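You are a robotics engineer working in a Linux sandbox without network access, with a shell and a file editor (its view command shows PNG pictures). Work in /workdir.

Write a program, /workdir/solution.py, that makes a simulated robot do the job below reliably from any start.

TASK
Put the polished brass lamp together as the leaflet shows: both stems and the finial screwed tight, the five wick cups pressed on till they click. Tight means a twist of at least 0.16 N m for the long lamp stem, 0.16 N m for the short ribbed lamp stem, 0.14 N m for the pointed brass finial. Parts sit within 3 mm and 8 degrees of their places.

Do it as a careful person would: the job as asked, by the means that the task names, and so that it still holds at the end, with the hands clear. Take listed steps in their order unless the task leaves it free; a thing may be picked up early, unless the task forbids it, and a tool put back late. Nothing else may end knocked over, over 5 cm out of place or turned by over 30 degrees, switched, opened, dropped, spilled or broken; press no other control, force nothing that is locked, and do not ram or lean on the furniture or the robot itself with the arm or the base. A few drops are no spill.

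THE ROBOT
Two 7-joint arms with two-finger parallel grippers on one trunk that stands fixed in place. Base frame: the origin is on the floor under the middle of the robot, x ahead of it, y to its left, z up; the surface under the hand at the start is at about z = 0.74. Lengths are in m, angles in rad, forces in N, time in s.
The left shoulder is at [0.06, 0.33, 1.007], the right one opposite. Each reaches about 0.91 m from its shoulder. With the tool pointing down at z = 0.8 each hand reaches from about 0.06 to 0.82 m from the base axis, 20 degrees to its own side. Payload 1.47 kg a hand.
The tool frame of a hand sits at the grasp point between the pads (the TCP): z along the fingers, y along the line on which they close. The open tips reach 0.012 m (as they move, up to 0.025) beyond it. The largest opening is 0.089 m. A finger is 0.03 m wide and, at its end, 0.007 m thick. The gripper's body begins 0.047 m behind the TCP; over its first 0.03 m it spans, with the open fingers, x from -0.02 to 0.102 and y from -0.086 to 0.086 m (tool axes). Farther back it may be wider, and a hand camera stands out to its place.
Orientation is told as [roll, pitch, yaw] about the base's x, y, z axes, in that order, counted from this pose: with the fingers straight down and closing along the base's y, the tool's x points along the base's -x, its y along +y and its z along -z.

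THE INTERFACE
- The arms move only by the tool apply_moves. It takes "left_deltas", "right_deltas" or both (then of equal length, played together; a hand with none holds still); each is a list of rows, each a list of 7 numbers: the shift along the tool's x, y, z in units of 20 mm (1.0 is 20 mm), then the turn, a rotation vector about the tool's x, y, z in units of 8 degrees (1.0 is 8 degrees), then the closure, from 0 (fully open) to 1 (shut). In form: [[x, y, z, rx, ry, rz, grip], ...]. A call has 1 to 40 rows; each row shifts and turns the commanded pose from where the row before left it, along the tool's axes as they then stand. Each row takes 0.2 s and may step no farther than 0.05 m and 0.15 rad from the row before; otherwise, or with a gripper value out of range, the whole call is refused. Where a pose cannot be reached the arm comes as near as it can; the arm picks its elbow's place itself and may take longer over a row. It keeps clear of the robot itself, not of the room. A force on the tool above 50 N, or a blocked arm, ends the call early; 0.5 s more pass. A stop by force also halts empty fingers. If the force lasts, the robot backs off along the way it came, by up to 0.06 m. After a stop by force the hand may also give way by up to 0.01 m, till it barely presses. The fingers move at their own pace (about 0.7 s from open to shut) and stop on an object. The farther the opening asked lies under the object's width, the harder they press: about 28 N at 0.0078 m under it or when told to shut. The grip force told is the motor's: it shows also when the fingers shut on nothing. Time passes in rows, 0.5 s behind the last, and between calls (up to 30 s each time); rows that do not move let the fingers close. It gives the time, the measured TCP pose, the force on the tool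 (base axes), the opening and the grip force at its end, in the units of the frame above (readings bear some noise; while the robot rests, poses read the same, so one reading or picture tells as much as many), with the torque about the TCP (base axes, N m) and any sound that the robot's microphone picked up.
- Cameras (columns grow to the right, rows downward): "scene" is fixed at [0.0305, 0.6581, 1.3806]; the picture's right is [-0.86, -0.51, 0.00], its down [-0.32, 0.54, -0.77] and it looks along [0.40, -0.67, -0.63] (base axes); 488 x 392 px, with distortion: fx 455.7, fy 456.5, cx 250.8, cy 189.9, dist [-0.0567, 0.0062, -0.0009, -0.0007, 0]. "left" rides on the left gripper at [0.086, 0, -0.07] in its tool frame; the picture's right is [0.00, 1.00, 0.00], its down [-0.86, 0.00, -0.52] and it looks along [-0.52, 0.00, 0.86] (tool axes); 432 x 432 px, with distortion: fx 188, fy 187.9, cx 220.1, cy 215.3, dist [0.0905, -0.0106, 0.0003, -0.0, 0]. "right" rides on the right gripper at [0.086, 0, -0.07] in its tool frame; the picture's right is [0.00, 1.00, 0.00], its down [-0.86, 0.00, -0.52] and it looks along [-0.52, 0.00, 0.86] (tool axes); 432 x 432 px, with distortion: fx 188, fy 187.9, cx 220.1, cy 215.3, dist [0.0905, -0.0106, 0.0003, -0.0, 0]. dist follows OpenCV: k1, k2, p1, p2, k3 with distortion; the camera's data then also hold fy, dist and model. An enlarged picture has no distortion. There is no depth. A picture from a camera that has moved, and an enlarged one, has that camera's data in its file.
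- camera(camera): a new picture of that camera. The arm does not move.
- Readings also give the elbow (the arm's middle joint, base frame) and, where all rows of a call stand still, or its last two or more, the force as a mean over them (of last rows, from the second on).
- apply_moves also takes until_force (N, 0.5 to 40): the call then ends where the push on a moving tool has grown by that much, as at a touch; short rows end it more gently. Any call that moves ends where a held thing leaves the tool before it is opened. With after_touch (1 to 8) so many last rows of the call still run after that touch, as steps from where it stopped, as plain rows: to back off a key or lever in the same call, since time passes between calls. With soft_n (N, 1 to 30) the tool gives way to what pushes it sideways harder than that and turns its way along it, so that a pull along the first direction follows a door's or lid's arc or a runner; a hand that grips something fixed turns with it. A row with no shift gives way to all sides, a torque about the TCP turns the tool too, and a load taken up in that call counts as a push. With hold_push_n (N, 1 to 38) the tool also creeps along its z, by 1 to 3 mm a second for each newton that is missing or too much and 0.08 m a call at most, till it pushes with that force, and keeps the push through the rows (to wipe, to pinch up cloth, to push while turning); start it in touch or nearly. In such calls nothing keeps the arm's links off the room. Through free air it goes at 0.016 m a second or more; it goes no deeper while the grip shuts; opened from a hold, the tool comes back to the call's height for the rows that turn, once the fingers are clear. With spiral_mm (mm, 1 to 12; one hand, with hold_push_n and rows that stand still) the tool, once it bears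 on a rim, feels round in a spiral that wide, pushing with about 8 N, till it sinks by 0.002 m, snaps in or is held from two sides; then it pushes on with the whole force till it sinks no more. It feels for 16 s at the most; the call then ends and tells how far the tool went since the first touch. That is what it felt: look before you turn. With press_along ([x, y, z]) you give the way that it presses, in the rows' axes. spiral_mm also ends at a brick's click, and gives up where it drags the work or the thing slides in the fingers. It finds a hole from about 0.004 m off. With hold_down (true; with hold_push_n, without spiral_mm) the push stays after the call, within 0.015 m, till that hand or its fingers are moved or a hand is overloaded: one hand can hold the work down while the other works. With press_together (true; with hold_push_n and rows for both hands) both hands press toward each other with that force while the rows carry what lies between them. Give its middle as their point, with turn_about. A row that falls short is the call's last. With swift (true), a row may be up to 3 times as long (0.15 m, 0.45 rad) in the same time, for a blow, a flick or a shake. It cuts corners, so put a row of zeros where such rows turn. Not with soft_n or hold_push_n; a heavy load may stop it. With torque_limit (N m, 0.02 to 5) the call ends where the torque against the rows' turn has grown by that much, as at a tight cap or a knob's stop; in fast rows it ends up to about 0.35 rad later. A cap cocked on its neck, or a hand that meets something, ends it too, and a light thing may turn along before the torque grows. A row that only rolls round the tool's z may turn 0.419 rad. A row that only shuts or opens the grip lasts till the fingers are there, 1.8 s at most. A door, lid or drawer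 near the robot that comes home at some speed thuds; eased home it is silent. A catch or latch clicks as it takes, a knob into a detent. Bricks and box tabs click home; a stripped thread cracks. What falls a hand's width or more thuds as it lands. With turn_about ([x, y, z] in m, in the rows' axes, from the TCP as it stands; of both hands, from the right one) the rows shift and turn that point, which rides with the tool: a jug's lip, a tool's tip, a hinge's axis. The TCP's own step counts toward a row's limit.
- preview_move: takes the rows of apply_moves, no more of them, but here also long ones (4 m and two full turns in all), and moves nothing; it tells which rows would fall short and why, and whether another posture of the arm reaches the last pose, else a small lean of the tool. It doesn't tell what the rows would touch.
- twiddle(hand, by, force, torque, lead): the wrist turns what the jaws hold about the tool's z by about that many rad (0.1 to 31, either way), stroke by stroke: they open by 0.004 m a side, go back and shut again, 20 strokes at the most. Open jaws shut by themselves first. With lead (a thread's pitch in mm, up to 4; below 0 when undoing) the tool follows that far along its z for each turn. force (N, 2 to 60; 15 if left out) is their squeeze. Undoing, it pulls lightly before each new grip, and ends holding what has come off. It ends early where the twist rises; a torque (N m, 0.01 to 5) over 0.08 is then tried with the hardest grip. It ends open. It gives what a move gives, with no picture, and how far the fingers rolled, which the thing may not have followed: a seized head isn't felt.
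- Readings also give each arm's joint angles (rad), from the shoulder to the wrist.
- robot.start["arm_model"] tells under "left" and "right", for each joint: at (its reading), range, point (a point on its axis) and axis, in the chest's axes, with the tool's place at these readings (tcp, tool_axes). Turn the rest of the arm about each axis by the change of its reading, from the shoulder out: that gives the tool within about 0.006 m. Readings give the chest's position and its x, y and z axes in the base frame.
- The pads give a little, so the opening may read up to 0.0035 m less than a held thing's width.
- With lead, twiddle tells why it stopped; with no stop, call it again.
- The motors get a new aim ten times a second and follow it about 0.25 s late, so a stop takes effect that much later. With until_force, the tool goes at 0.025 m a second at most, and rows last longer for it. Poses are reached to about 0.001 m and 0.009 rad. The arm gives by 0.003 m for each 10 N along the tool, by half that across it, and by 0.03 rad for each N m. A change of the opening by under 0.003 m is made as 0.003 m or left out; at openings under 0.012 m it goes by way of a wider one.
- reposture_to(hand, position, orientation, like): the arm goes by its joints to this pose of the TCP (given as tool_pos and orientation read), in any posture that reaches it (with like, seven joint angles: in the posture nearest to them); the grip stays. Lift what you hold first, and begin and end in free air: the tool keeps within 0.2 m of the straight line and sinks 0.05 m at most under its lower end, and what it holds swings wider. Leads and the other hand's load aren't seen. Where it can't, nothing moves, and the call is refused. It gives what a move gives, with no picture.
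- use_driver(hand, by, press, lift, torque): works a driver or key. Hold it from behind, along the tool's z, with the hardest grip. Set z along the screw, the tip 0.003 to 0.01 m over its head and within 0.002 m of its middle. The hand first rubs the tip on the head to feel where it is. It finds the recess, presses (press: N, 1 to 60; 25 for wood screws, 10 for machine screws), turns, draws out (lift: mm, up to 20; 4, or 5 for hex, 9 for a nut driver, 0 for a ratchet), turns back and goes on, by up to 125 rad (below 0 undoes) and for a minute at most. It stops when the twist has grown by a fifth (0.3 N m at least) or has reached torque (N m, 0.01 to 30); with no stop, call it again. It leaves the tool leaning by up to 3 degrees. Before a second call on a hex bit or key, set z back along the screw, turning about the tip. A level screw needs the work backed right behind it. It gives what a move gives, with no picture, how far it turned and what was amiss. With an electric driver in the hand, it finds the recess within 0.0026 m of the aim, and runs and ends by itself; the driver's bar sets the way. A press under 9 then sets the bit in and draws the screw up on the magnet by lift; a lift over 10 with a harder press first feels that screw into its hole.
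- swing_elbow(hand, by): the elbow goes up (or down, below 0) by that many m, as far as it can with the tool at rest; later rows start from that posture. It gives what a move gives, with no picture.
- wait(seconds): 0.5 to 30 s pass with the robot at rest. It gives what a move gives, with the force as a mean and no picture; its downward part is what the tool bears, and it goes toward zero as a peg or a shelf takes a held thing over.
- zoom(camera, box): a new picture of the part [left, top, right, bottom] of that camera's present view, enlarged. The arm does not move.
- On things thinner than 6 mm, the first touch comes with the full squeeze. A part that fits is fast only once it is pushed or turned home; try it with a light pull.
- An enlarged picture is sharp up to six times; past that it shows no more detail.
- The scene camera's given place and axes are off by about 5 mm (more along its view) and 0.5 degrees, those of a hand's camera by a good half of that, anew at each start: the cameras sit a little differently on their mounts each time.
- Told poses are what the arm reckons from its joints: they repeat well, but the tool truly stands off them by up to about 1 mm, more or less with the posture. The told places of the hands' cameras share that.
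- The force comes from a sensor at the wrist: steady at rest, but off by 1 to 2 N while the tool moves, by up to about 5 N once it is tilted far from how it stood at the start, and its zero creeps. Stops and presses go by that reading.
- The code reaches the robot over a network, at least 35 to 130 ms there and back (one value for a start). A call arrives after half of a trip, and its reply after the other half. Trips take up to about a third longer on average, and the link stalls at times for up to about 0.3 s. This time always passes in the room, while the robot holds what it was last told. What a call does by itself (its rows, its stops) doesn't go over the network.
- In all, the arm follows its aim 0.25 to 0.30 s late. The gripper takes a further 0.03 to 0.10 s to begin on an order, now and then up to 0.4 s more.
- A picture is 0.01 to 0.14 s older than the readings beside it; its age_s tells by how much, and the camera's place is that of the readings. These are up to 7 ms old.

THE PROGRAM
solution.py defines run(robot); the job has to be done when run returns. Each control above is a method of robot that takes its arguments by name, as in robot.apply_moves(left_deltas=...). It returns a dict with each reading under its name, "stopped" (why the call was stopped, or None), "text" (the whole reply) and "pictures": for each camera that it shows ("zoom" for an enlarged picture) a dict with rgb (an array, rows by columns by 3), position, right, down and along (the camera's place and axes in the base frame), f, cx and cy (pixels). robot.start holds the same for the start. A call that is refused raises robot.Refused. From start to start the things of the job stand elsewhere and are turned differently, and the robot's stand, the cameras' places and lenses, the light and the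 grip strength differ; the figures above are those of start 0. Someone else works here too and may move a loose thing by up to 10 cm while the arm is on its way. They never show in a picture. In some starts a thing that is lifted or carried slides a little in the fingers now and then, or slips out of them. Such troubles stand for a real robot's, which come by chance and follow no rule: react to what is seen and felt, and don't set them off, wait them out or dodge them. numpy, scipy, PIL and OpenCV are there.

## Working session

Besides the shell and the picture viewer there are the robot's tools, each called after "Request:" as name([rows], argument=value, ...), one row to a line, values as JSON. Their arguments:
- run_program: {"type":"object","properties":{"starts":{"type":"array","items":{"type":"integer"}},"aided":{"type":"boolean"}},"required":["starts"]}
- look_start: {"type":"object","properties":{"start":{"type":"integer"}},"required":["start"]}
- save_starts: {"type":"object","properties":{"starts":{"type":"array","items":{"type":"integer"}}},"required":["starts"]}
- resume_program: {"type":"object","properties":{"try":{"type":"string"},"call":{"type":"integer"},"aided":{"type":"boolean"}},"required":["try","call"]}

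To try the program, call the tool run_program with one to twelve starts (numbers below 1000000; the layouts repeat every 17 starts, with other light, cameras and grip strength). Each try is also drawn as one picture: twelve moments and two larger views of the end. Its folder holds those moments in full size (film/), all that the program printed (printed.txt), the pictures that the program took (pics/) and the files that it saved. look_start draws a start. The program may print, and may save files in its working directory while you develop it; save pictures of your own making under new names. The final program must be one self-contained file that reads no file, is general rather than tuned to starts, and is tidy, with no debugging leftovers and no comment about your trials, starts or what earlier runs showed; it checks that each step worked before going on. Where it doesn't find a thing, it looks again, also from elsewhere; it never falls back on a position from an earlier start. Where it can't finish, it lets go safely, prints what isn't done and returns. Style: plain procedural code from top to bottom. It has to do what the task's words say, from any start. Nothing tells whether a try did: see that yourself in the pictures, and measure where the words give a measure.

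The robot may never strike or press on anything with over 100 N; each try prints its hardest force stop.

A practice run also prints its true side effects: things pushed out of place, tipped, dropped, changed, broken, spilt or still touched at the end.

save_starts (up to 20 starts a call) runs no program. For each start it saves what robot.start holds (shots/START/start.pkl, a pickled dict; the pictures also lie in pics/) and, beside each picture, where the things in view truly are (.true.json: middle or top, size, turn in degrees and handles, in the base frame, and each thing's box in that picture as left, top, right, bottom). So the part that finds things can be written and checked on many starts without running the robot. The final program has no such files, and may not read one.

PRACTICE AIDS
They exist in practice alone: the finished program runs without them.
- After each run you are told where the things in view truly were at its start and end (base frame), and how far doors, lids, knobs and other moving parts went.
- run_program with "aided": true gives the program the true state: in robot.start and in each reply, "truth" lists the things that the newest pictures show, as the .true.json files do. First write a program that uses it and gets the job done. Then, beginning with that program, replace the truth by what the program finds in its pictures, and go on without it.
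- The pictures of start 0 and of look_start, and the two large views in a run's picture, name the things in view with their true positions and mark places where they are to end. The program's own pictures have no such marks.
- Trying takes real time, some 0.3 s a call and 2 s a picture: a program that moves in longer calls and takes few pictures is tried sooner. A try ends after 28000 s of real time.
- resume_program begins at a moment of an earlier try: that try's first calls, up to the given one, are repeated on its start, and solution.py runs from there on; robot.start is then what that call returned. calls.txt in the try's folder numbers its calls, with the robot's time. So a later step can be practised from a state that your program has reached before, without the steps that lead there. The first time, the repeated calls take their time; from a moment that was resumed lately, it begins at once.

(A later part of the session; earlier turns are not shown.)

```bash
cd /workdir/dev; cat s5_look.py; cat s3_find.py
```

```text
# ---------------------------------------------------------------- looking

# Places of the left hand from which to survey the table: x, y, z, yaw, lean. The right hand mirrors them.
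STATIONS = [(0.32, 0.31, 1.04, 0.5, 0.0), (0.31, 0.09, 1.04, 0.0, 0.0), (0.54, 0.12, 1.05, 0.2, 0.0),
            (0.47, 0.14, 1.04, np.pi, 0.0), (0.5, 0.32, 1.05, -np.pi / 2, -0.3)]


def zoom(hand, box):
    return state.robot.zoom(camera=hand, box=[float(edge) for edge in box])["pictures"]["zoom"]


def panorama(hand):
    """A sharp, wide view of all that the hand's camera sees beside the fingers."""
    size = state.robot.start["pictures"][hand]["rgb"].shape[1] / 3
    tiles = [zoom(hand, np.array([i, j, i + 1, j + 1]) * size) for j in range(2) for i in range(3)]
    picture = stitch(tiles, 560.0)
    cast = None if state.surveyed else colour_cast(picture["rgb"])
    if cast is not None:
        state.casts[hand].append(cast)
    return make_view(hand, picture, opening_of(hand))


def close_up(hand, thing, margin):
    """An enlarged view of a thing and a margin around it."""
    camera = state.robot.start["pictures"][hand]
    p, R = pose_of(hand)
    seen = ((corners_of(thing) - p) @ R - CAMERA_PLACE) @ CAMERA_AXES.T
    flat = seen[:, :2] / np.maximum(seen[:, 2:], 0.02)
    flat *= 1 + camera["dist"][0] * np.minimum((flat ** 2).sum(1), 2)[:, None]
    pixels, size = flat * camera["f"] + [camera["cx"], camera["cy"]], camera["rgb"].shape[1]
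    half = np.clip(np.ptp(pixels, axis=0).max() / 2 + margin * camera["f"] / seen[:, 2].mean(), size / 12, size / 2)
    centre = np.clip((pixels.min(0) + pixels.max(0)) / 2, half, size - half)
    view = make_view(hand, zoom(hand, [*(centre - half), *(centre + half)]), opening_of(hand))
    if state.held[hand] and thing.kind != state.held[hand].kind:
        hide(view, in_world(hand, state.held[hand]))
    return view


def hide(view, thing):
    view.hidden |= cover(view, [thing], 0.008)
    view.label[view.hidden] = UNKNOWN


def in_world(hand, held):
    p, R = pose_of(hand)
    return copy_of(held, p=p + R @ held.p, R=R @ held.R)


def in_tool(pose, thing):
    return copy_of(thing, p=(thing.p - pose[0]) @ pose[1], R=pose[1].T @ thing.R)


def absence(thing, views):
    """The share of a thing's silhouette, without its outermost millimetre, that shows background.

    Dark pixels tell nothing, as the brass mirrors the black fingers.
    """
    bare, whole = 0, 0
    for view in views:
        mask, corner = draw(view, thing)[:2]
        size = 2 * int(min(0.001 * view.f / project(view, middle_of(thing))[1], 9) + 0.5) + 1
        inner = cv2.erode(mask, cv2.getStructuringElement(cv2.MORPH_ELLIPSE, (size, size))) > 0
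        inner &= ~window(view.hidden, mask, corner) & ~window(view.dark, mask, corner)
        bare += (window(view.label, mask, corner)[inner] == BACKGROUND).sum()
        whole += inner.sum()
    return bare / whole if whole > 50 else 0.0


def survey_views(hand):
    take_turn(hand)
    for x, y, z, yaw, lean in STATIONS:
        goals = [(np.array([x, SIDE[hand] * y, z + more]), tool_frame(SIDE[hand] * (yaw + aside), lean))
                 for more in (0, 0.06) for aside in (0, 0.4, -0.4)]
        if travel(hand, goals) is not None:
            pause(hand, 1)
            yield panorama(hand)


def views_around(hand, place, height, count):
    """Wide views of a place from several sides."""
    take_turn(hand)
    views, yaw = [], split_frame(pose_of(hand)[1])[0]
    way = -np.sign(winding_of(hand)) or 1
    for k in range(count):
        goals = [(np.append(place[:2], state.table_height + height + more) - back * heading(angle), tool_frame(angle))
                 for more, back in ((0, 0.02), (0.07, 0.05), (0, 0.13), (0.16, 0.02))
                 for angle in yaw + way * k * 2 * np.pi / max(count, 3) + np.array([0, 0.5, -0.5])]
        if travel(hand, goals) is not None:
            pause(hand, 1)
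            views.append(panorama(hand))
    return views


def still_needed():
    mounted = [part.kind for part in state.mounted]
    return {kind: count - mounted.count(kind) for kind, count in COUNTS.items() if count > mounted.count(kind)}


def missing():
    loose = [thing.kind for thing in state.loose] + [held.kind for held in state.held.values() if held]
    return [kind for kind, count in still_needed().items() if loose.count(kind) < count]


def keep_best(things):
    """No more parts of a kind than there can be; the earlier ones in the list are preferred."""
    return [thing for kind, count in still_needed().items() for thing in [t for t in things if t.kind == kind][:count]]


def first_survey():
    """Finds the ground and the parts, and on the way how the cameras sit on their mounts."""
    views = [view for hand in HANDS for view in survey_views(hand)]
    map_ground(views)
    plain = find_things(views, [], ["foot", "dish", "bowl", "cup", "bead"], 0.003)
    plain = [thing for thing in plain if thing.level and thing.match > 0.7]
    if len(plain) < 2:
        raise Stuck("the parts were not found")
    calibrate(plain, views)
    map_ground(views)
    things = sorted(find_things(views, [], list(COUNTS), 0.001), key=lambda thing: -thing.match)
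    state.loose = keep_best(things)
    middle = np.mean([thing.p for thing in state.loose], axis=0)
    for hand in HANDS[::-1]:
        views += views_around(hand, np.array([middle[0], middle[1] + SIDE[hand] * 0.08]), 0.18, 3)
    for _ in range(2):
        state.loose = [settle_level(fit(thing, views, FREE, 0.0015, 0.004), views, 0.0015) for thing in state.loose]
        calibrate([thing for thing in state.loose if thing.match > 0.7], views)
    state.loose = [settle_level(fit(thing, views, FREE, reach=0.003), views, 0.0006) for thing in state.loose]
    state.loose = [thing for thing in state.loose if thing.match > 0.6]
    take_stock(views)
    state.surveyed = True


def locate_lamp(views, radius=0.0):
    """Refits the lamp as it now stands, searching within the radius if it isn't where it was."""
    lamp = state.lamp
    turns = (0, -0.25, 0.25, 0.5) if any(part.kind == "ring" for part in state.mounted) else (0,)
    shifts = [np.array([x, y, 0]) for x in np.arange(-3, 4) * 0.035 for y in np.arange(-3, 4) * 0.035]
    for shift in sorted([shift for shift in shifts if norm(shift) <= radius], key=norm):
        best = fit(copy_of(lamp, p=lamp.p + shift), views, [0.03, 0.03] + LEVEL[2:], 0.0003, 0.02 if radius else 0.006)
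        if best.match < 0.8 and absence(best, views) < 0.2:
            turned = [copy_of(best, R=rot(UP * turn * FIFTH) @ best.R) for turn in turns]
            best = max([best] + [fit(guess, views, LEVEL, 0.0003, 0.01) for guess in turned], key=lambda t: t.seen)
        best.R = rot(UP * wrap(yaw_of(best) - yaw_of(lamp), FIFTH)) @ lamp.R
        best = fit(best, views, LEVEL, 0.0003, 0.002)
        note('lamp', mm(best.p - lamp.p)[:2], 'yaw', yaw_of(best) - yaw_of(lamp), 'm', best.match, best.seen, 'abs', absence(best, views), err(best))
        if best.match > 0.55 and best.seen > 0.1 and absence(best, views) < 0.08:
            state.lamp = copy_of(best, p=np.append(best.p[:2], lamp.p[2]), R=rot(UP * yaw_of(best)), sightings=[])
            return True
    return False


def take_stock(views):
    """Brings the list of loose parts up to date with what the views show."""
    if not views:
        return
    if state.lamp and absence(state.lamp, views) > 0.1:
        locate_lamp(views, 0.13)
    kept = [thing for thing in state.loose if absence(thing, views) < 0.2]
    found = find_things(views, kept + [state.lamp] * bool(state.lamp), list(still_needed()), 0.001)
    seen = [thing for thing in kept if any(in_sight(view, middle_of(thing)) for view in views)]
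    unseen = [thing for thing in kept if all(thing is not other for other in seen)]
    best = keep_best(seen + found + unseen)
    state.puzzles += [middle_of(thing) for thing in found if all(thing is not other for other in best)]
    state.loose = [copy_of(thing, sightings=[]) for thing in best]
    for foot in [thing for thing in state.loose if thing.kind == "foot" and thing.level]:
        state.loose = [thing for thing in state.loose if thing is not foot]
        state.lamp, state.mounted = foot, [new_thing("foot", np.zeros(3), np.eye(3))]
    note('stock', [(t.kind, middle_of(t), round(np.degrees(tilt_of(t))), t.level, t.match) for t in (found if len(kept) < 14 else state.loose)], 'missing', missing())


def nearest_hand(place):
    return "left" if place[1] > 0 else "right"


def search(place, doubted=None):
    """Looks again around the place, then all over the table and at brass that is still not accounted for."""
    if not state.surveyed:
        return
    if place is not None:
        hand = nearest_hand(place) if abs(place[1]) > 0.1 or all(state.parked.values()) else \
            HANDS[state.parked["left"]]
        views = views_around(hand, place, 0.24, 2)
        state.loose = [thing for thing in state.loose if thing is not doubted]
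        take_stock(views)
    for hand in sorted(HANDS, key=lambda hand: state.parked[hand]):
        if missing():
            take_stock(list(survey_views(hand)))
            for spot in state.puzzles[:2]:
                if missing():
                    take_stock(views_around(nearest_hand(spot), spot, 0.17, 3))
# ---------------------------------------------------------------- finding the parts

FREE = [0.008, 0.008, 0.008, 0.3, 0.3, 0.3]
LEVEL = [0.008, 0.008, 0.0002, 0.002, 0.002, 0.3]
# Where along its axis a part is thickest.
WAIST = {"long": 0.039, "short": 0.028, "finial": 0.0235, "cup": 0.02, "bead": 0.01}
THICKNESS = {"foot": 0.066, "dish": 0.062, "bowl": 0.036}
# A camera is trusted up to this many times its height away.
FLATTEST_SIGHT = 1.7


def overhead(view, image, height):
    """Lays a mask of the picture out on the map, as if all that it shows lay at this height."""
    cells = np.column_stack([[0, MAP_CELL, 0], [MAP_CELL, 0, 0], np.append(MAP_CORNER, height) - view.place])
    flat = cv2.warpPerspective(image.astype(np.uint8), view.matrix @ cells, MAP_SIZE[::-1],
                               flags=cv2.INTER_NEAREST | cv2.WARP_INVERSE_MAP)
    steep = np.zeros(MAP_SIZE, np.uint8)
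    row, column = to_cells(view.place)
    cv2.circle(steep, (int(column), int(row)), int(FLATTEST_SIGHT * (view.place[2] - height) / MAP_CELL), 1, -1)
    return flat & steep


def disc(radius):
    size = 2 * int(round(radius / MAP_CELL)) + 1
    return cv2.getStructuringElement(cv2.MORPH_ELLIPSE, (size, size))


def largest_patch(mask):
    patches = ndimage.label(mask)[0]
    return (patches == np.bincount(patches[patches > 0], minlength=2).argmax()) & (patches > 0)


def map_ground(views):
    """Maps the bare table, the felt board, and whatever else stands there, such as the leaflet."""
    top = state.table_height + BOARD_THICKNESS
    felt = sum(overhead(view, view.felt & ~view.hidden, top) for view in views)
    wood = sum(overhead(view, view.wood & ~view.hidden, state.table_height) for view in views)
    felt = largest_patch(cv2.morphologyEx(np.uint8(felt > 2 * wood), cv2.MORPH_OPEN, disc(0.004)))
    board = np.zeros(MAP_SIZE, np.uint8)
    if felt.any():
        cv2.fillConvexPoly(board, np.int32(cv2.boxPoints(cv2.minAreaRect(cv2.findNonZero(np.uint8(felt)))).round()), 1)
    brass = sum(overhead(view, (view.label == BRASS) | view.glare, state.table_height) for view in views)
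    looks = sum(overhead(view, ~view.hidden, state.table_height) for view in views)
    bare = cv2.morphologyEx(np.uint8(wood > 0.3 * (looks - brass)), cv2.MORPH_OPEN, disc(0.004)) | board
    bare = largest_patch(cv2.morphologyEx(bare, cv2.MORPH_CLOSE, disc(0.006)))
    gaps, count = ndimage.label(cv2.morphologyEx(np.uint8(~bare), cv2.MORPH_OPEN, disc(0.02)))
    other = (ndimage.mean(brass > 0.5 * looks, gaps, np.arange(count + 1)) < 0.4)[gaps] & (gaps > 0)
    other = cv2.morphologyEx(np.uint8(other), cv2.MORPH_CLOSE, disc(0.03)) > 0
    state.table = ~other
    # What is neither table, board nor brass counts as a steep bank that rises away from the robot.
    other[:to_cells([0.4, 0])[0]] = False
    behind = np.cumsum(np.cumsum(other, axis=0) > 0, axis=0) * MAP_CELL
    bank = np.where(behind > 0, np.minimum(0.004 + 1.8 * behind, 0.28), 0)
    state.table &= behind == 0
    set_ground(state.table_height + BOARD_THICKNESS * board, bank)


def set_ground(floor, bank):
    state.floor, state.bank = floor, bank
    state.ground = np.maximum(ndimage.maximum_filter(floor, 3), state.table_height + ndimage.maximum_filter(bank, 7))
    state.wide_ground = ndimage.maximum_filter(state.ground, int(2 * LINK_RADIUS / MAP_CELL))


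def cover(view, things, margin=0.002):
    """The pixels that these things take up."""
    taken = np.zeros(view.label.shape, np.uint8)
    for thing in things:
        mask, corner = draw(view, thing)[:2]
        window(taken, mask, corner)[...] |= mask
    size = 2 * int(margin * view.f / (view.place[2] - state.table_height) + 1) + 1
    return cv2.dilate(taken, np.ones((size, size), np.uint8)) > 0


def explained(thing, views):
    """The area of brass, not yet taken, that a thing accounts for, less a fine for background inside it."""
    shifts = {id(sighting.view): sighting.shift for sighting in getattr(thing, "sightings", [])}
    area = 0.0
    for view in views:
        mask, corner = draw(view, thing, shifts.get(id(view), 0.0))[:2]
        area += float((window(view.worth, mask, corner) * mask).sum()) * (project(view, thing.p)[1] / view.f) ** 2
    return area


def guesses(kind, point, views):
    """The likeliest ways in which a part of this kind could rest with its thickest place above the point."""
    turns = np.arange(6) * FIFTH / 6 if len(state.shapes[kind].pieces) > 6 and kind not in WAIST else [0]
    ways = [(0, 0, turns, 2)]
    if kind in WAIST:
        ways.append((LYING_TILT[kind], WAIST[kind], np.arange(16) * np.pi / 8, 6 if kind == "cup" else 3))
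    if kind in ("cup", "dish", "bowl", "ring"):
        ways.append((np.pi, 0, turns, 1))
    for tilt, waist, turns, count in ways:
        things = []
        for angle in turns:
            R = rot(UP * angle) @ rot([0, tilt, 0])
            things.append(new_thing(kind, point - waist * R[:, 2], R))
            things[-1].p[2] += state.floor[to_cells(point)] - corners_of(things[-1])[:, 2].min()
        yield from sorted(things, key=lambda thing: -explained(thing, views))[:count]


def recognise(point, thickness, views, kinds, slack):
    """The part that best accounts for the brass around the point, or None."""
    views = [view for view in views if in_sight(view, point)
             and norm((view.place - point)[:2]) < FLATTEST_SIGHT * (view.place - point)[2]]
    views = sorted(views, key=lambda view: norm(view.place - point))[:5]
    best = None
    for kind in kinds if views else []:
        if not 0.45 < thickness / THICKNESS.get(kind, 0.015) < 2.2:
            continue
        for guess in guesses(kind, point, views[:3]):
            thing = fit(guess, views, FREE, slack, reach=0.008)
            if thing.match < 0.4 or thing.seen < 0.04:
                continue
            thing = fit(thing, views, FREE, slack, reach=0.003)
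            sunk = state.table_height - corners_of(thing)[:, 2].min() > 0.003 + 2 * slack
            thing.area = explained(thing, views) * thing.match * (1 if thing.R[2, 2] > -0.7 else 0.9)
            if thing.match > 0.65 and not sunk and thing.area > (best.area if best else 1e-4):
                best = thing
    return best


def settle_level(thing, views, slack):
    """Refits a part that stands flat on the board or the table as standing exactly so."""
    best, least = copy_of(thing, level=False), 0.9 * thing.seen
    for level in (state.table_height, state.table_height + BOARD_THICKNESS):
        if tilt_of(thing) < 0.15 and abs(level - thing.p[2]) < 0.008:
            guess = copy_of(thing, p=np.append(middle_of(thing)[:2], level), R=rot(UP * yaw_of(thing)))
            flat = fit(guess, views, LEVEL, slack, reach=0.003 + abs(level - thing.p[2]) / 2)
            if flat.seen > least:
                best, least = copy_of(flat, level=True), flat.seen
    return best


def find_things(views, known, kinds, slack):
    """Parts of these kinds in the views, beside the known ones. Places of other brass are noted as puzzles."""
    found, state.puzzles, tried = [], [], np.zeros(MAP_SIZE, np.uint8)
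    height = state.table_height + 0.02
    for view in views:
        view.taken = cover(view, known)
    while True:
        votes, looks = 0, 0
        for view in views:
            brass = ((view.label == BRASS) | view.glare) & ~view.taken & ~view.hidden
            view.worth = brass.astype(np.int8) - 2 * (view.label == BACKGROUND).astype(np.int8)
            votes = votes + overhead(view, brass, height)
            looks = looks + overhead(view, ~view.hidden & ~view.taken, height)
        unexplained = (votes > 0.6 * looks) & state.table & (tried == 0)
        thickness = cv2.distanceTransform(np.uint8(unexplained), cv2.DIST_L2, 5) * MAP_CELL
        if thickness.max() < 0.007:
            return found
        row, column = np.unravel_index(cv2.GaussianBlur(thickness, (0, 0), 1.5).argmax(), MAP_SIZE)
        point = np.append(MAP_CORNER + MAP_CELL * np.array([row, column]), height)
        thing = recognise(point, thickness.max(), views, kinds, slack)
        cv2.circle(tried, (int(column), int(row)), int(thickness.max() / MAP_CELL) + 1, 1, -1)
        if thing:
            found.append(settle_level(fit(thing, views, FREE, slack, reach=0.004), views, slack))
            for view in views:
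                view.taken |= cover(view, found[-1:], 0.002 + slack)
        elif all(norm(point - other) > 0.06 for other in state.puzzles):
            state.puzzles.append(point)


def calibrate(things, views):
    """Finds how the cameras sit on their mounts, so that all views agree on where the things are."""
    index = {id(view): k for k, view in enumerate(views)}
    sightings = [(k, index[id(s.view)], s.view.axes @ (middle_of(thing) + s.shift - s.view.place))
                 for k, thing in enumerate(things) for s in thing.sightings if s.weight > 40]
    which, where, rays = (np.array(column) for column in zip(*sightings))
    middles = np.array([middle_of(thing) for thing in things])
    flat = [k for k, thing in enumerate(things) if thing.level]
    above_table = np.array([middles[k, 2] - state.table_height for k in flat])

    def misfit(x):
        mounts, table = dict(zip(HANDS, x[:12].reshape(2, 6))), x[12]
        moved, wobble = np.split(x[13:].reshape(-1, 3), [len(things)])
        places = np.array([view.told_place + mounts[view.hand][:3] @ view.told_axes for view in views]) + wobble
        axes = np.array([rot(mounts[view.hand][3:]).T @ view.told_axes for view in views])
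        seen = np.einsum("nij,nj->ni", axes[where], (middles + moved)[which] - places[where])
        off = seen[:, :2] - rays[:, :2] * seen[:, 2:] / rays[:, 2:]
        return np.concatenate([off.ravel() / 0.0003, wobble.ravel() / 0.0005, [table / 0.001],
                               x[:12] / np.tile([0.003, 0.003, 0.006] + [0.006] * 3, 2),
                               ((middles + moved)[flat, 2] - above_table - TABLE_HEIGHT - table) / 0.0004,
                               moved.ravel() / 0.02])

    x = least_squares(misfit, np.zeros(13 + 3 * len(things) + 3 * len(views)), loss="soft_l1", f_scale=2.0,
                      x_scale=0.001).x
    state.mount, state.table_height = dict(zip(HANDS, x[:12].reshape(2, 6))), TABLE_HEIGHT + x[12]
    for view in views:
        aim_view(view)
    note('calib', len(rays), np.sqrt(np.mean(misfit(x)[:2*len(rays)]**2))*0.3, mm(x[:13]))
```

```bash
cd /workdir/dev; cat s4_move.py; cat dev_tail.py
```

```text
# ---------------------------------------------------------------- planning moves

FULL_OPENING = 0.089
TURNING_LIMIT = 2.75
# Within these joint angles the arm stays free to move on.
COMFORT = np.array([2.6, 3.2, 2.6, 3.2, 2.6, 3.2, 3.2])
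PARK_JOINTS = [-0.56, -0.55, 0.0, 2.25, 0.0, 1.45, -0.56]


def tool_frame(yaw, lean=0.0):
    """Fingers down with the camera looking towards yaw; a positive lean raises the camera's side."""
    return rot(UP * yaw) @ FINGERS_DOWN @ rot([0, lean, 0])


def split_frame(R):
    """The yaw of a tool frame, and its lean as a rotation vector in the tool's axes."""
    axis = np.cross(-R[2], UP)
    lean = axis / max(norm(axis), 1e-9) * np.arctan2(norm(axis), -R[2, 2])
    level = R @ rot(-lean) @ FINGERS_DOWN.T
    return float(np.arctan2(level[1, 0], level[0, 0])), lean


def line(start, goal, swing=0.0, step=0.04, turn=0.13):
    """Poses from start to goal. Of the ways round, the yaw takes the one that is nearest to the swing."""
    (yaw, lean), (last_yaw, last_lean) = split_frame(start[1]), split_frame(goal[1])
    swing += wrap(last_yaw - yaw - swing)
    count = int(max(norm(goal[0] - start[0]) / step, np.hypot(swing, norm(last_lean - lean)) / turn)) + 1
    return [(start[0] + s * (goal[0] - start[0]),
             rot(UP * (yaw + s * swing)) @ FINGERS_DOWN @ rot(lean + s * (last_lean - lean)))
            for s in np.linspace(0, 1, count + 1)]


def backed_off(pose, distance):
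    return pose[0] - distance * pose[1][:, 2], pose[1]


def raised(pose, height):
    return pose[0] + height * UP, pose[1]


def read_arm(hand):
    model, start = state.robot.start["arm_model"][hand], state.robot.start
    chest, chest_axes = np.array(start["chest position"]), np.array(start["chest axes"])
    axes = np.array(model["axis"]) @ chest_axes
    return Record(at=np.array(model["at"]), range=np.array(model["range"]), tcp=chest + model["tcp"] @ chest_axes,
                  points=chest + model["point"] @ chest_axes, axes=axes / np.linalg.norm(axes, axis=1)[:, None],
                  tool=(model["tool_axes"] @ chest_axes).T)


def posture(hand, joints):
    """The pose of the tool, and a point and the axis of each joint."""
    arm = state.arms[hand]
    R, shift, points, axes = np.eye(3), np.zeros(3), np.empty((7, 3)), np.empty((7, 3))
    for k, change in enumerate(joints - arm.at):
        points[k], axes[k] = R @ arm.points[k] + shift, R @ arm.axes[k]
        R = R @ rot(arm.axes[k] * change)
        shift = points[k] - R @ arm.points[k]
    return R @ arm.tcp + shift, R @ arm.tool, points, axes


def links_of(points):
    """Points along the forearm and the wrist."""
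    return np.vstack([np.linspace(points[3], points[5], 7), (points[5] + points[6]) / 2, points[6]])


def parked_links(hand):
    tcp, _, points, _ = posture(hand, np.array(PARK_JOINTS))
    corners = [np.append(points[0, :2], TABLE_HEIGHT), points[0], points[3], points[5], tcp]
    return cKDTree(np.vstack([np.linspace(a, b, 12) for a, b in zip(corners, corners[1:])]))


def track(hand, joints, pose):
    """The joint angles with which the arm follows to a nearby pose, and points on its links; or None."""
    limits = np.clip(state.arms[hand].range, -COMFORT[:, None], COMFORT[:, None])
    before = joints
    for _ in range(6):
        p, R, points, axes = posture(hand, joints)
        error = np.concatenate([pose[0] - p, rotvec(pose[1] @ R.T)])
        if norm(error) < 0.001:
            outside = np.maximum(limits[:, 0] + 0.06 - joints, joints - limits[:, 1] + 0.06)
            if ((outside > 0) & (abs(joints - limits.mean(1)) > abs(before - limits.mean(1)) + 0.02)).any():
                return None
            smooth = abs(joints - before).max() < 0.7 and norm(points[5] - points[0]) < 0.641
            return (joints, links_of(points)) if smooth else None
        jacobian = np.vstack([np.cross(axes, p - points).T, axes.T])
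        joints = joints + jacobian.T @ np.linalg.solve(jacobian @ jacobian.T + 1e-6 * np.eye(6), error)
    return None


def box_skin(x, y, z, spacing):
    grid = np.meshgrid(*[np.linspace(*ends, int(abs(ends[1] - ends[0]) / spacing) + 2) for ends in (x, y, z)])
    outer = np.ones(grid[0].shape, bool)
    outer[1:-1, 1:-1, 1:-1] = False
    return np.stack(grid, -1)[outer]


def gripper_skin(width, held=None):
    """Points on the gripper and on what it holds, in the tool's axes, and the room that each needs."""
    tip, half = tip_reach(width), width / 2
    finger = np.vstack([box_skin((-0.015, 0.015), (half, half + 0.007), (tip - 0.009, tip), 0.0035),
                        box_skin((-0.015, 0.015), (half, half + 0.013), (tip - 0.048, tip - 0.009), 0.006)])
    knuckle = np.linspace([0, half + 0.016, tip - 0.046], [0, 0.059 + 0.3 * width, -0.044], 6)
    knuckle = np.vstack([knuckle + [x, 0, 0] for x in (-0.013, 0, 0.013)])
    body = box_skin((-0.019, 0.019), (-0.05, 0.05), (-0.15, -0.048), 0.011)
    body[:, 0] *= np.interp(body[:, 2], [-0.15, -0.048], [2, 1])
    body = np.vstack([body, knuckle, knuckle * [1, -1, 1],
                      box_skin((0.073, 0.104), (-0.014, 0.014), (-0.096, -0.058), 0.009),
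                      np.linspace([0.075, 0, -0.085], [0.035, 0, -0.115], 6),
                      box_skin((-0.058, -0.034), (-0.02, 0.02), (-0.125, -0.085), 0.012)])
    near = np.vstack([finger, finger * [1, -1, 1]])
    if held:
        near = np.vstack([near, held.shape.skin[::len(held.shape.skin) // 400 + 1] @ held.R.T + held.p])
    return Record(points=np.vstack([near, body]), padding=np.repeat([0, 0.004], [len(near), len(body)]))


def obstacles(without=None, more=()):
    things = [thing for thing in [*state.loose, state.lamp, *more] if thing and thing is not without]
    return cKDTree(np.vstack([np.zeros((1, 3))] + [thing.shape.skin @ thing.R.T + thing.p for thing in things]))


def room_at(pose, skin, tree, lift=0.0005, most=0.02):
    """How far the gripper stays from the parts; below zero if it isn't at least lift above the ground."""
    points = skin.points @ pose[1].T + pose[0]
    if (points[:, 2] - skin.padding - state.ground[to_cells(points)]).min() < lift:
        return -1.0
    near = ((points > tree.mins - 0.025) & (points < tree.maxes + 0.025)).all(1)
    return (tree.query(points[near], distance_upper_bound=most + 0.004)[0] - skin.padding[near]).min(initial=most)


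def follows(hand, joints, poses, tree, skin=None, room=0.0):
    """The joint angles after these poses; None if the arm can't follow or comes too near something."""
    other_arm = state.arms[HANDS[hand == "left"]].parked
    apart = min(0.205, other_arm.query(links_of(posture(hand, joints)[2]))[0].min() - 0.004)
    for pose in poses:
        result = track(hand, joints, pose)
        if result is None:
            return None
        joints, links = result
        if other_arm.query(links)[0].min() < apart:
            return None
        if (links[:, 2] - LINK_RADIUS < state.wide_ground[to_cells(links)]).any():
            return None
        if np.isfinite(tree.query(links, distance_upper_bound=LINK_RADIUS + 0.008)[0]).any():
            return None
        if skin and room_at(pose, skin, tree, room, room) < room:
            return None
    return joints


def ways(start, goal, low):
    """Lists of places to pass between two poses, the simplest first. A load is kept low where it can be."""
    (a, _), (b, _) = start, goal
    centre = state.lamp.p if state.lamp else b
    for height in (0.0, 0.04, 0.09):
        if low and b[2] > a[2] + height + 0.05 and norm((a - centre)[:2]) > 0.17:
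            away = (a - centre) * [1, 1, 0]
            stage = centre * [1, 1, 0] + 0.16 * away / norm(away)
            yield [a + height * UP, stage + (a[2] + height) * UP, stage + b[2] * UP]
    top = max(a[2], b[2])
    for height in (top, top + 0.04, top - 0.06, top + 0.09, top - 0.12, top + 0.15, top - 0.17, top + 0.22):
        if min(a[2], b[2]) < height < 1.14 or height == top:
            yield [np.append(a[:2], height), np.append(b[:2], height)]
    detours = [np.append(centre[:2], top) + 0.19 * heading(angle) for angle in np.arange(8) * np.pi / 4]
    for via in sorted(detours, key=lambda via: norm(via - a) + norm(via - b))[:4]:
        yield [np.append(a[:2], top), via, np.append(b[:2], top)]


def route(hand, joints, start, goal, skin, tree, low=False):
    """Legs (pose, swing) that take the hand clear of everything to the goal, and the joint angles there."""
    room = min(0.018, room_at(start, skin, tree, -1) - 0.002, room_at(goal, skin, tree, 0.005) - 0.002)
    if room_at(goal, skin, tree, 0.005) < 0.005 or not within_reach(hand, goal):
        return None
    shoulder = state.arms[hand].points[0]
    bearing = [np.arctan2(*(pose[0] - 0.25 * pose[1][:, 2] - shoulder)[1::-1]) for pose in (start, goal)]
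    yaws = [split_frame(pose[1])[0] for pose in (start, goal)]
    winding = SIDE[hand] * (joints[6] + joints[4] * np.cos(joints[5])) - wrap(bearing[1] - bearing[0])
    # The hand either changes its lean on the way across, or crosses with its fingers straight down.
    turns = [(start[1], goal[1])]
    if max(start[1][2, 2], goal[1][2, 2]) > -0.9:
        turns.append((tool_frame(yaws[0]), tool_frame(yaws[1])))
    swings = wrap(yaws[1] - yaws[0]) + 2 * np.pi * np.array([-1, 0, 1])
    for swing in sorted(swings[abs(winding + swings) < 4.2], key=lambda swing: abs(winding + swing)):
        for places in ways(start, goal, low):
            for before, after in turns:
                turn_at = 1 if len(places) < 3 or norm(places[1] - places[0]) > 0.05 else 2
                legs = [((place, before if k < turn_at else after), swing * (k == turn_at))
                        for k, place in enumerate(places)] + [(goal, 0.0)]
                now, here = joints, start
                for pose, part in legs:
                    now = follows(hand, now, line(here, pose, part, 0.025, 0.2)[1:], tree, skin, max(room, 0.002))
                    here = pose
                    if now is None:
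                        break
                else:
                    return legs, now
    return None


def within_reach(hand, pose):
    """A quick test that the wrist is neither too far from the shoulder nor too near it."""
    wrist = pose[0] - 0.247 * pose[1][:, 2] - state.arms[hand].points[0]
    along = wrist @ pose[1][:, 2]
    return 0.19 < np.hypot(along, norm(wrist - along * pose[1][:, 2]) - 0.076) < 0.639


# ---------------------------------------------------------------- moving

def call(name, **arguments):
    reply = getattr(state.robot, name)(**arguments)
    state.reading.update(reply)
    state.sounds += str(reply.get("heard", ""))
    return reply


def reading(hand, name):
    return np.array(state.reading[f"{hand}_{name}"])


def pose_of(hand):
    roll, pitch, yaw = reading(hand, "orientation")
    return reading(hand, "tool_pos"), rot([0, 0, yaw]) @ rot([0, pitch, 0]) @ rot([roll, 0, 0]) @ FINGERS_DOWN


def winding_of(hand):
    """The angle of the last joint, counted so that it falls while the hand turns clockwise."""
    return SIDE[hand] * float(reading(hand, "joint angles")[6])


def opening_of(hand):
    return float(reading(hand, "grip_width"))


def rows_along(hand, poses):
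    return [[*map(float, R.T @ (q - p) / 0.02), *map(float, rotvec(R.T @ S) / np.radians(8)), state.closure[hand]]
            for (p, R), (q, S) in zip(poses, poses[1:])]


def drive(hand, rows, **options):
    """Plays the rows. Tells whether the call was stopped; raises Retry if the load is lost on the way."""
    for first in range(0, len(rows), 40):
        reply = call("apply_moves", **{hand + "_deltas": rows[first:first + 40]}, **options)
        held = state.held[hand]
        if held and (opening_of(hand) < 0.6 * held.width or "left the tool" in (reply["stopped"] or "")):
            state.held[hand] = None
            set_opening(hand, held.width + 0.013)
            raise Retry(f"the {held.kind} slipped out of the fingers", pose_of(hand)[0])
        if reply["stopped"]:
            return True
    return False


def glide(hand, goal, swing=0.0, step=0.04, **options):
    return drive(hand, rows_along(hand, line(pose_of(hand), goal, swing, step)), **options)


def pause(hand, rows=2, **options):
    return drive(hand, [[0, 0, 0, 0, 0, 0, state.closure[hand]]] * rows, **options)


def settle(hand, goal, within=0.0005):
    """Corrects the pose until it reads as asked; by less than the error, as the joints stick and then jump."""
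    for _ in range(3):
        p, R = pose_of(hand)
        askew = norm(rotvec(R.T @ goal[1])) > 0.012
        if norm(p - goal[0]) < within and not askew:
            return
        glide(hand, (p + 0.7 * (goal[0] - p), goal[1] if askew else R))


def force_on(hand):
    return reading(hand, "wrist_force")


def bear(hand, idle, force, travel, until=lambda: False):
    """Creeps until the hand pushes straight down with this force, or pulls up if it is below zero.

    idle is the reading of the force without touch. Tells whether the force was met within the travel.
    """
    start = pose_of(hand)[0][2]
    for _ in range(14):
        p, R = pose_of(hand)
        excess = force_on(hand) - idle - force * UP
        if excess[2] * np.sign(force) > -0.5 or until():
            return True
        if abs(p[2] - start) > travel:
            return False
        step = np.clip(excess[2] * 0.0003 - 0.0003 * np.sign(force), -0.002, 0.002)
        aside = np.clip(excess[:2] * 0.00012, -0.0006, 0.0006)
        drive(hand, rows_along(hand, [(p, R)] + [(p + np.append(aside, step), R)] * 2))
    return False


def set_opening(hand, width):
    state.closure[hand] = float(np.clip(1 - width / FULL_OPENING, 0, 1))
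    pause(hand, 1)


def previewed(hand, poses):
    """Asks the robot whether it could follow; it also knows where its own body is."""
    rows = rows_along(hand, poses)
    try:
        reply = state.robot.preview_move(**{hand + "_deltas": rows})
    except state.robot.Refused:
        return True
    note('preview', [(k, str(v)[:200]) for k, v in reply.items() if 'short' in k]) if any('fall short' in k for k in reply) else 0
    return not any("fall short" in key for key in reply)


def preview_poses(hand, legs, then=()):
    poses = [pose_of(hand)]
    for pose, swing in [*legs, *((pose, 0.0) for pose in then)]:
        poses += line(poses[-1], pose, swing, 0.15, 0.6)[1:]
    return poses


def go(hand, legs):
    state.parked[hand] = False
    for pose, swing in legs:
        p, R = pose_of(hand)
        if abs(swing) > 1 or norm(p - pose[0]) > 0.003 or norm(rotvec(R.T @ pose[1])) > 0.02:
            if glide(hand, pose, swing, 0.03 if state.held[hand] else 0.04):
                raise Retry("the arm met something on its way", pose_of(hand)[0])
    if norm(pose_of(hand)[0] - legs[-1][0][0]) > 0.015:
        raise Retry("the arm fell short")


def route_from_here(hand, goal, tree=None):
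    skin = gripper_skin(opening_of(hand), state.held[hand])
    return route(hand, reading(hand, "joint angles"), pose_of(hand), goal, skin, tree or obstacles(),
                 low=state.held[hand] is not None)


def travel(hand, goals, then=()):
    """Goes to the first of the goals that can be reached, and from it the further poses; tells which, or None."""
    tree = obstacles()
    for k, goal in enumerate(goals):
        found = route_from_here(hand, goal, tree)
        if found and previewed(hand, preview_poses(hand, found[0], then)):
            go(hand, found[0])
            return k
    return None


def park_pose(hand, yaw=np.pi):
    return np.array([0.33, SIDE[hand] * 0.5, 1.07]), tool_frame(yaw)


def way_out(hand, joints, start, skin, tree):
    yaw = split_frame(start[1])[0]
    return any(route(hand, joints, start, park_pose(hand, yaw), skin, tree) for yaw in (np.pi, yaw))


def sidestep(hand):
    """Makes a short, straight move out of a tight corner. Tells whether there was one to make."""
    start, joints = pose_of(hand), reading(hand, "joint angles")
    skin, tree = gripper_skin(opening_of(hand), state.held[hand]), obstacles()
    room = min(0.01, room_at(start, skin, tree, -1) - 0.002)
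    for step in ((0, 9, 4), (6, 6, 6), (0, 9, 0), (9, 0, 6), (0, 0, 8), (-6, 0, 6), (0, -8, 4), (-6, 6, 0)):
        poses = line(start, (start[0] + np.array(step) * [0.01, SIDE[hand] * 0.01, 0.01], start[1]), step=0.02)
        if follows(hand, joints, poses[1:], tree, skin, max(room, 0.002)) is not None and previewed(hand, poses):
            go(hand, [(poses[-1], 0.0)])
            return True
    return False


def park(hand, sidesteps=3):
    """Takes the hand up and out to its own side, and there puts the arm into its freest posture."""
    if state.parked[hand]:
        return
    p, R = pose_of(hand)
    yaw = split_frame(R)[0]
    goals = [park_pose(hand, yaw) for yaw in (np.pi, yaw, yaw + 1, yaw - 1)]
    goals += [(np.append(p[:2] + [0, SIDE[hand] * aside], 1.13), R) for aside in (0.2, 0.1, 0)]
    reached = travel(hand, goals)
    if reached is None:
        if sidesteps and sidestep(hand):
            return park(hand, sidesteps - 1)
        raise Retry(f"the {hand} hand found no way out")
    if reached > 0 or drifted(hand, 0.3):
        try:
            call("reposture_to", hand=hand, position=park_pose(hand)[0].tolist(), orientation=[0, 0, np.pi],
                 like=PARK_JOINTS)
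        except state.robot.Refused:
            if reached > 3:
                raise Retry(f"the {hand} hand found no way out")
        note('reposture', hand, reached, reading(hand, 'joint angles'))
    state.parked[hand] = True


def drifted(hand, limit):
    """Whether the upper arm has turned about itself, as it does little by little on long ways."""
    return abs(reading(hand, "joint angles")[2]) > limit


def take_turn(hand):
    park(HANDS[hand == "left"])


def freshen():
    for hand in HANDS:
        if drifted(hand, 0.8) and not state.held[hand]:
            park(hand)


# ---- development shim
import pickle as _pk, time as _time, traceback as _tb, gzip as _gz
np.set_printoptions(precision=3, suppress=True, linewidth=250)
_LOG = open('dev.txt', 'w')
_NAMES = {'wide drip dish':'dish','brass bead':'bead','five-armed lamp ring':'ring','five-lipped oil bowl':'bowl','long lamp stem':'long','short ribbed lamp stem':'short','small wick cup':'cup','pointed brass finial':'finial','brass lamp foot':'foot'}
def _fmt(a):
    if isinstance(a, (float, np.floating)): return '%.3g' % round(a, 3) if abs(a) < 100 else '%.0f' % a
    if isinstance(a, np.ndarray): return '[' + ' '.join(_fmt(float(x)) for x in a.ravel()) + ']'
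    if isinstance(a, (list, tuple)): return '(' + ', '.join(map(_fmt, a)) + ')'
    if isinstance(a, dict): return '{' + ', '.join('%s:%s' % (k, _fmt(v)) for k, v in a.items()) + '}'
    return str(a)
def mm(a): return np.round(np.asarray(a) * 1e3, 1)
def note(*a):
    print('%d/%d' % (getattr(state, 'reading', {}).get('clock', 0), _N[0]), *map(_fmt, a), file=_LOG, flush=True)
_N, _T = [0], [[]]
def err(thing):
    ts = [t for t in _T[0] if _NAMES.get(t['name']) == thing.kind]
    if not ts: return ''
    m = thing.p + thing.R @ SHAPES[thing.kind].middle
    t = min(ts, key=lambda t: norm(m - t['centre']))
    return 'ERR%s t%d/%d' % (_fmt(mm(m - t['centre'])), round(np.degrees(tilt_of(thing))), t.get('tilt', -1))
def snap(tag):
    d = {k: v for k, v in vars(state).items() if k not in ('robot', 'shapes', 'ground', 'wide_ground')}
    strip = lambda t: t and Record(**{**vars(t), 'sightings': [], 'shape': None if t.shape is state.shapes[t.kind] else t.shape})
    d['loose'] = [strip(t) for t in state.loose]; d['mounted'] = [strip(t) for t in state.mounted]; d['lamp'] = strip(state.lamp)
    d['held'] = {h: strip(t) for h, t in state.held.items()}
    d['reading'] = {k: v for k, v in state.reading.items() if k != 'pictures'}
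    d['floor'] = state.floor.astype(np.float32); d['bank'] = state.bank.astype(np.float32)
    _pk.dump(d, _gz.open('snap_%04d_%s.gz' % (_N[0], tag), 'wb', 1))
def _snapping(name):
    inner = globals()[name]
    def outer(*a, **k):
        snap(name); return inner(*a, **k)
    globals()[name] = outer
for _name in ('lay_out', 'mount', 'search'): _snapping(_name)
class _Spy:
    def __init__(s, robot): s._r = robot; s.start = robot.start; s.Refused = robot.Refused; s._f = open('calls.pkl', 'wb'); _pk.dump(('start', {}, dict(robot.start)), s._f)
    def __getattr__(s, name):
        def f(**kw):
            _N[0] += 1
            try: r = getattr(s._r, name)(**kw)
            except s.Refused as e:
                _N[0] -= 1; note('REFUSED', name, str(e)[:200]); raise
            q = dict(r)
            if q.get('truth'): _T[0] = q['truth']
            if q.get('pictures'): q['pictures'] = {k: {**p, 'rgb': cv2.imencode('.png', p['rgb'])[1]} for k, p in q['pictures'].items()}
            _pk.dump((name, kw, q), s._f); s._f.flush()
            snd = [v for k, v in r.items() if 'sound' in k or 'microphone' in k or 'hear' in k]
            if snd and snd[0]: note('SOUND', snd)
            return r
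        return f
_run = run
def run(robot):
    t0 = _time.time()
    try: _run(_Spy(robot))
    except Exception: note(_tb.format_exc()); raise
```

```bash
cd /workdir/dev; cat lg; ls ../runs | tail -15; grep -n "PUT short" ../runs/016_start47/dev.txt; awk '/PUT short/{f=1} f' ../runs/016_start47/dev.txt | cut -c1-220 | head -50
```

```text
#!/bin/bash
# lg run from to [exclude-regex]: the dev log between two call numbers
awk -F'[/ ]' -v a=$2 -v b=$3 '$2>=a && $2<=b' /workdir/runs/$1/dev.txt | grep -v "^[0-9/]* \(${4:-XXXX}\)" | cut -c1-${W:-200}
015_start39
015_start40
015_start42
015_start44
015_start45
016_start47
016_start52
016_start53
016_start54
016_start55
016_start56
016_start57
016_start58
016_start62
016_start85
171:976/791 PUT short True
976/791 PUT short True
979/794 PICK right cup [0.456 -0.268 0.764] t 0
986/800 close [-0.2 -0.4 0] ax 0 m 0.912 0.046 abs 0 ERR[-0.1 -0.4 -1.1] t0/0
993/804 gripped 35.6  [0.1 -0.4 -0.1] [1.3 -0.1 -0.2]
993/805 absence 0 ERR[0.6 -0.4 -1.1] t0/0
1003/813 load [0.1 -0.1 2.5] ax [0 0] m 0.538 0.01 abs 0 ERR[-0.2 -0.5 -3.5] t0/0 was ERR[-0.1 -0.6 -1] t0/0
1003/813 load [-1 -0.1 5.1] ax [0.017 0] m 0.545 0.009 abs 0 ERR[0.1 -1.4 -6.1] t1/0 was ERR[-0.1 -0.6 -1] t0/0
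1003/814 lamp [-0.9 1.1] yaw -0.04 m 0.806 0.2 abs 0.018 ERR[-0.3 0.5 -0.5] t0/0
1010/819 lowered 4.1 of 8 [0.7 -0.3] [1.1 0 -0.5]
1027/820 spiral -1.1 [-2.5 -3.5] None (the right tool went since the first touch: [-0.0042, -0.0039, -0.0014])
1028/821 lowered again -0.8 [1.7 -0.4 2.1]
1034/826 rim [0.3 0.4 17.2] False
1052/840 press [3.5 1.7 15.9] [-0.3 -2.3 14.6]  0.018
1060/846 RETRY the cup slipped out of the fingers
1070/865 lamp [-9.3 -4.1] yaw -0.127 m 0.909 0.556 abs 0.001 ERR[0.3 0.4 0.2] t0/0
1070/865 stock () missing (cup)
1105/916 stock () missing (cup)
1112/920 reposture right 0 [-0.586 -0.543 0.017 2.25 0.009 1.44 -0.574]
1144/969 stock ((cup, [0.259 -0.252 0.778], 69, False, 1)) missing (cup)
1151/973 reposture left 0 [-0.583 -0.546 0.016 2.25 0.009 1.44 -0.571]
1173/1003 stock ((cup, [0.379 -0.448 0.752], 0, True, 0.947)) missing (cup)
1173/1003 PICK right cup [0.263 -0.005 0.764] t 0
1179/1009 close [-0 -0.5 0] ax 0 m 0.827 0.064 abs 0 ERR[-0.7 -0.1 -1.1] t0/0
1189/1016 gripped 36  [0.1 0.5 -0.5] [0.7 -0.7 2.5]
1189/1017 absence 0 ERR[-0.4 -0.1 -1.1] t0/0
1197/1025 load [0.1 0 1.6] ax [0 0] m 0.429 0.009 abs 0 ERR[-0.2 0 -2.9] t0/1 was ERR[-0.2 -0 -1.3] t0/1
1197/1025 load [-2.4 0.1 4.6] ax [0.049 0.001] m 0.571 0.006 abs 0 ERR[0.3 -1.7 -5.9] t3/1 was ERR[-0.2 -0 -1.3] t0/1
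1197/1026 lamp [-0.8 1] yaw 0.036 m 0.753 0.183 abs 0.028 ERR[-0.5 1.5 -0.7] t0/0
1203/1031 lowered 14.9 of 8 [0.6 0.3] [1.3 -0.1 1.4]
1221/1032 spiral 14.6 [-5.2 -0.2] None (the right tool went since the first touch: [-0.0052, -0.0005, -0.0001])
1222/1033 lowered again 15.1 [1.6 -0.8 1.7]
1222/1033 PUT cup False
1227/1038 load [0 -0.1 1] ax [0 0] m 0.5 0.006 abs 0 ERR[-0 0.1 -3] t0/2 was ERR[0.1 0.1 -1.9] t0/2
1227/1038 load [0.9 -0.5 3.4] ax [0.042 -0.003] m 0.286 0.003 abs 0.005 ERR[-0.8 1.4 -5.3] t3/2 was ERR[0.1 0.1 -1.9] t0/2
1227/1039 lamp [-3 1] yaw 0.06 m 0.758 0.188 abs 0.026 ERR[-0.5 1.6 -0.5] t0/0
1233/1044 lowered 14.4 of 8 [0.5 0] [0.6 -0.6 1.8]
1250/1045 spiral 15.1 [-6.3 -0.7] None (the right tool went since the first touch: [-0.0062, -0.0006, 0.0009])
1251/1046 lowered again 15.2 [1.5 0.6 1.7]
1251/1046 PUT cup False
1256/1051 load [0 -0 0.9] ax [0 0] m 0.6 0.005 abs 0 ERR[0.9 -0.9 -3.4] t0/4 was ERR[0.9 -0.9 -2.5] t0/4
1256/1051 load [0 0 4.1] ax [-0.011 -0] m 0.25 0.002 abs 0 ERR[0.9 -1.1 -6.6] t0/4 was ERR[0.9 -0.9 -2.5] t0/4
1256/1052 lamp [-4 2.1] yaw 0.023 m 0.753 0.192 abs 0.026 ERR[-0.5 1.6 -0.5] t0/0
1258/1053 lowered 23.6 of 8 [2.2 0] [0.8 -0.2 -0.6]
1276/1054 spiral 13.3 [6.1 -3.9] None (the right tool went since the first touch: [0.0038, -0.0029, -0.0011])
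1277/1055 lowered again 14.4 [-0.5 0.6 2.9]
1277/1055 PUT cup False
1282/1060 load [0 -0 0.6] ax [0 -0] m 0.286 0.003 abs 0 ERR[0.2 -0.6 -3] t0/3 was ERR[0.2 -0.6 -2.4] t0/3
1282/1060 load [-0.1 0 3.8] ax [-0.012 -0] m 0.5 0.003 abs 0.001 ERR[0.3 -0.8 -6.2] t1/3 was ERR[0.2 -0.6 -2.4] t0/3
1282/1061 lamp [-2.3 1] yaw -0.1 m 0.759 0.184 abs 0.025 ERR[-0.6 0.5 -0.2] t0/0
1288/1066 lowered 14.5 of 8 [-0 0.5] [1.5 -0.2 2.5]
```

```bash
cd /workdir/dev; grep -h -E " (rim|press|spiral|lowered again) " ../runs/016_start{55,56,57,62,85}/dev.txt | cut -c1-200 | head -70
```

```text
897/704 rim [-0.1 0.5 15.7] False
904/710 press [-0.6 1.1 13.8] [-4 -1.5 16.3] snap 0.022
958/751 rim [0.2 0.3 15.4] False
969/762 press [0.8 0.3 13.4] [-0.7 1.3 24.5] snap 0.022
1018/800 rim [0.3 -0.5 14.5] False
1028/809 press [0.8 0.4 12.1] [-0.7 -0.5 20.7] snap 0.022
1067/841 rim [0.6 -1.3 15] False
1081/854 press [1.4 -1 12.3] [-3.4 -3 33.1] snap 0.019
1127/884 spiral -0.1 [2.6 1] stopped in row 2 (right hand): it sank and bears again, or is held from two sides; the commanded pose is now the measured one (the right tool went since the first touch: [
1129/885 lowered again 0.1 [0.8 0.8 2.8]
1135/890 rim [-0.4 0.8 16.1] False
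1145/899 press [0.5 2.1 13.4] [-2.2 -1.4 21.4] snap 0.022
901/730 spiral 1.6 [-5.2 -3] None (the right tool went since the first touch: [-0.0052, -0.0039, -0.0049])
903/731 lowered again 1.6 [-0.1 0.2 1.2]
908/735 rim [0.3 0.5 14.9] False
918/744 press [0 2.7 12.3] [-0.7 -0.3 22.7] snap 0.019
982/785 spiral -0.9 [3.1 0.3] None (the left tool went since the first touch: [0.0029, 0.0001, -0.0045])
983/786 lowered again -0.2 [-2.9 5.9 2.9]
991/792 rim [0.9 -0.3 15.6] False
997/798 press [1.4 -0.5 13.9] [-1.8 0.6 17.1] snap 0.022
1055/831 spiral -0.4 [4.4 -3.6] None (the right tool went since the first touch: [0.0038, -0.0037, -0.0015])
1056/832 lowered again -0.1 [-0.2 1.5 2.4]
1063/838 rim [0.3 0.6 17.4] False
1072/846 press [-0.8 1.9 15] [-2.1 -2.5 20.6] snap 0.022
1319/1093 rim [-0.7 -0.1 16.2] False
1326/1100 press [-0.4 -0.6 13.3] [-4.5 -2.3 21.3] snap 0.022
1387/1136 spiral 1.1 [-3.6 7.8] None (the right tool went since the first touch: [-0.0036, 0.0076, -0.0027])
1388/1137 lowered again 1.2 [-0.8 1.4 1.3]
1394/1142 rim [0.4 0.6 16.3] False
1402/1150 press [0.5 2.3 13.6] [-1.9 -1.4 22] snap 0.022
1462/1183 spiral 0.3 [0.4 -5.7] None (the right tool went since the first touch: [0.0005, -0.0055, 0.0])
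1463/1184 lowered again -0.4 [0.7 4.7 -1.1]
1040/893 rim [0.4 -0.4 14.8] False
1051/903 press [1 -1 12.5] [-3.5 -1.4 28.6] snap 0.018
1180/1064 rim [0.5 0.3 14.2] False
1188/1072 press [0.2 0.9 12.4] [-0.2 -1.7 18.8] snap 0.022
1233/1106 rim [0.5 0.6 15.6] False
1242/1115 press [1.9 -0.6 12.8] [-2.9 -2.6 26.6] snap 0.022
1288/1149 spiral 0.3 [1.4 -2.3] stopped in row 2 (right hand): it sank and bears again, or is held from two sides; the commanded pose is now the measured one (the right tool went since the first touch
1289/1150 lowered again 0.4 [-0.4 -0.5 2]
1294/1154 rim [-0.5 0.8 15.9] False
1303/1162 press [-0.5 1.4 13] [-0.8 -1.2 19.9] snap 0.022
1391/1236 rim [-0.2 -0.6 15.1] False
1396/1241 press [-0.1 -1.4 12.9] [-3.8 1.3 15.9] snap 0.022
894/707 rim [-0.1 -0.2 15.9] False
901/714 press [1.3 -0.6 13.9] [-1.8 -1 19.9] snap 0.022
958/747 spiral -1.4 [-1.3 1.2] None (the right tool went since the first touch: [-0.0017, 0.0013, -0.0046])
960/748 lowered again -1.2 [-0.8 -1.4 2.5]
965/752 rim [0.7 0.3 17.6] False
972/759 press [1.3 0.3 15.5] [-1.7 -0.9 17.9] snap 0.022
1022/796 rim [0.2 -0.1 14.9] False
1028/802 press [0.5 -0.6 12.8] [-1.7 1.1 18.1] snap 0.022
1078/842 rim [0.4 0.9 13.5] False
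1087/850 press [0.7 1.8 10.7] [-3.2 -0.4 21.5] snap 0.018
1144/892 rim [-0.5 -0.8 16.2] False
1150/898 press [-0.9 -1.9 13.9] [-4.5 2.3 20.5] snap 0.022
873/660 spiral -0.1 [-5.2 5.9] None (the right tool went since the first touch: [-0.005, 0.0055, -0.0035])
874/661 lowered again -0.1 [0.7 0.1 2.4]
879/665 rim [0.7 0.8 16] False
888/673 press [2.5 0.8 13.9] [-2 -0.5 24.2] snap 0.019
950/707 spiral -0.1 [5.5 -4.5] None (the right tool went since the first touch: [0.006, -0.0049, -0.001])
951/708 lowered again 0.2 [1 0.1 1.4]
957/713 rim [0.1 0.8 16.5] False
964/720 press [0.1 2 14.4] [-0.2 0 18.2] snap 0.023
1020/764 rim [0.3 0.3 15.6] False
1029/773 press [0.1 0.3 13.2] [-9.1 2.9 31.2] snap 0.015
1077/809 rim [0.4 -0.3 16.1] False
1087/818 press [1.3 -1.7 13.2] [-4.4 -3.4 28.8] snap 0.022
1195/887 rim [-0.4 0.5 15.9] False
1202/894 press [-0.3 1.8 13.5] [-2.7 -0.7 18.6] snap 0.022
```

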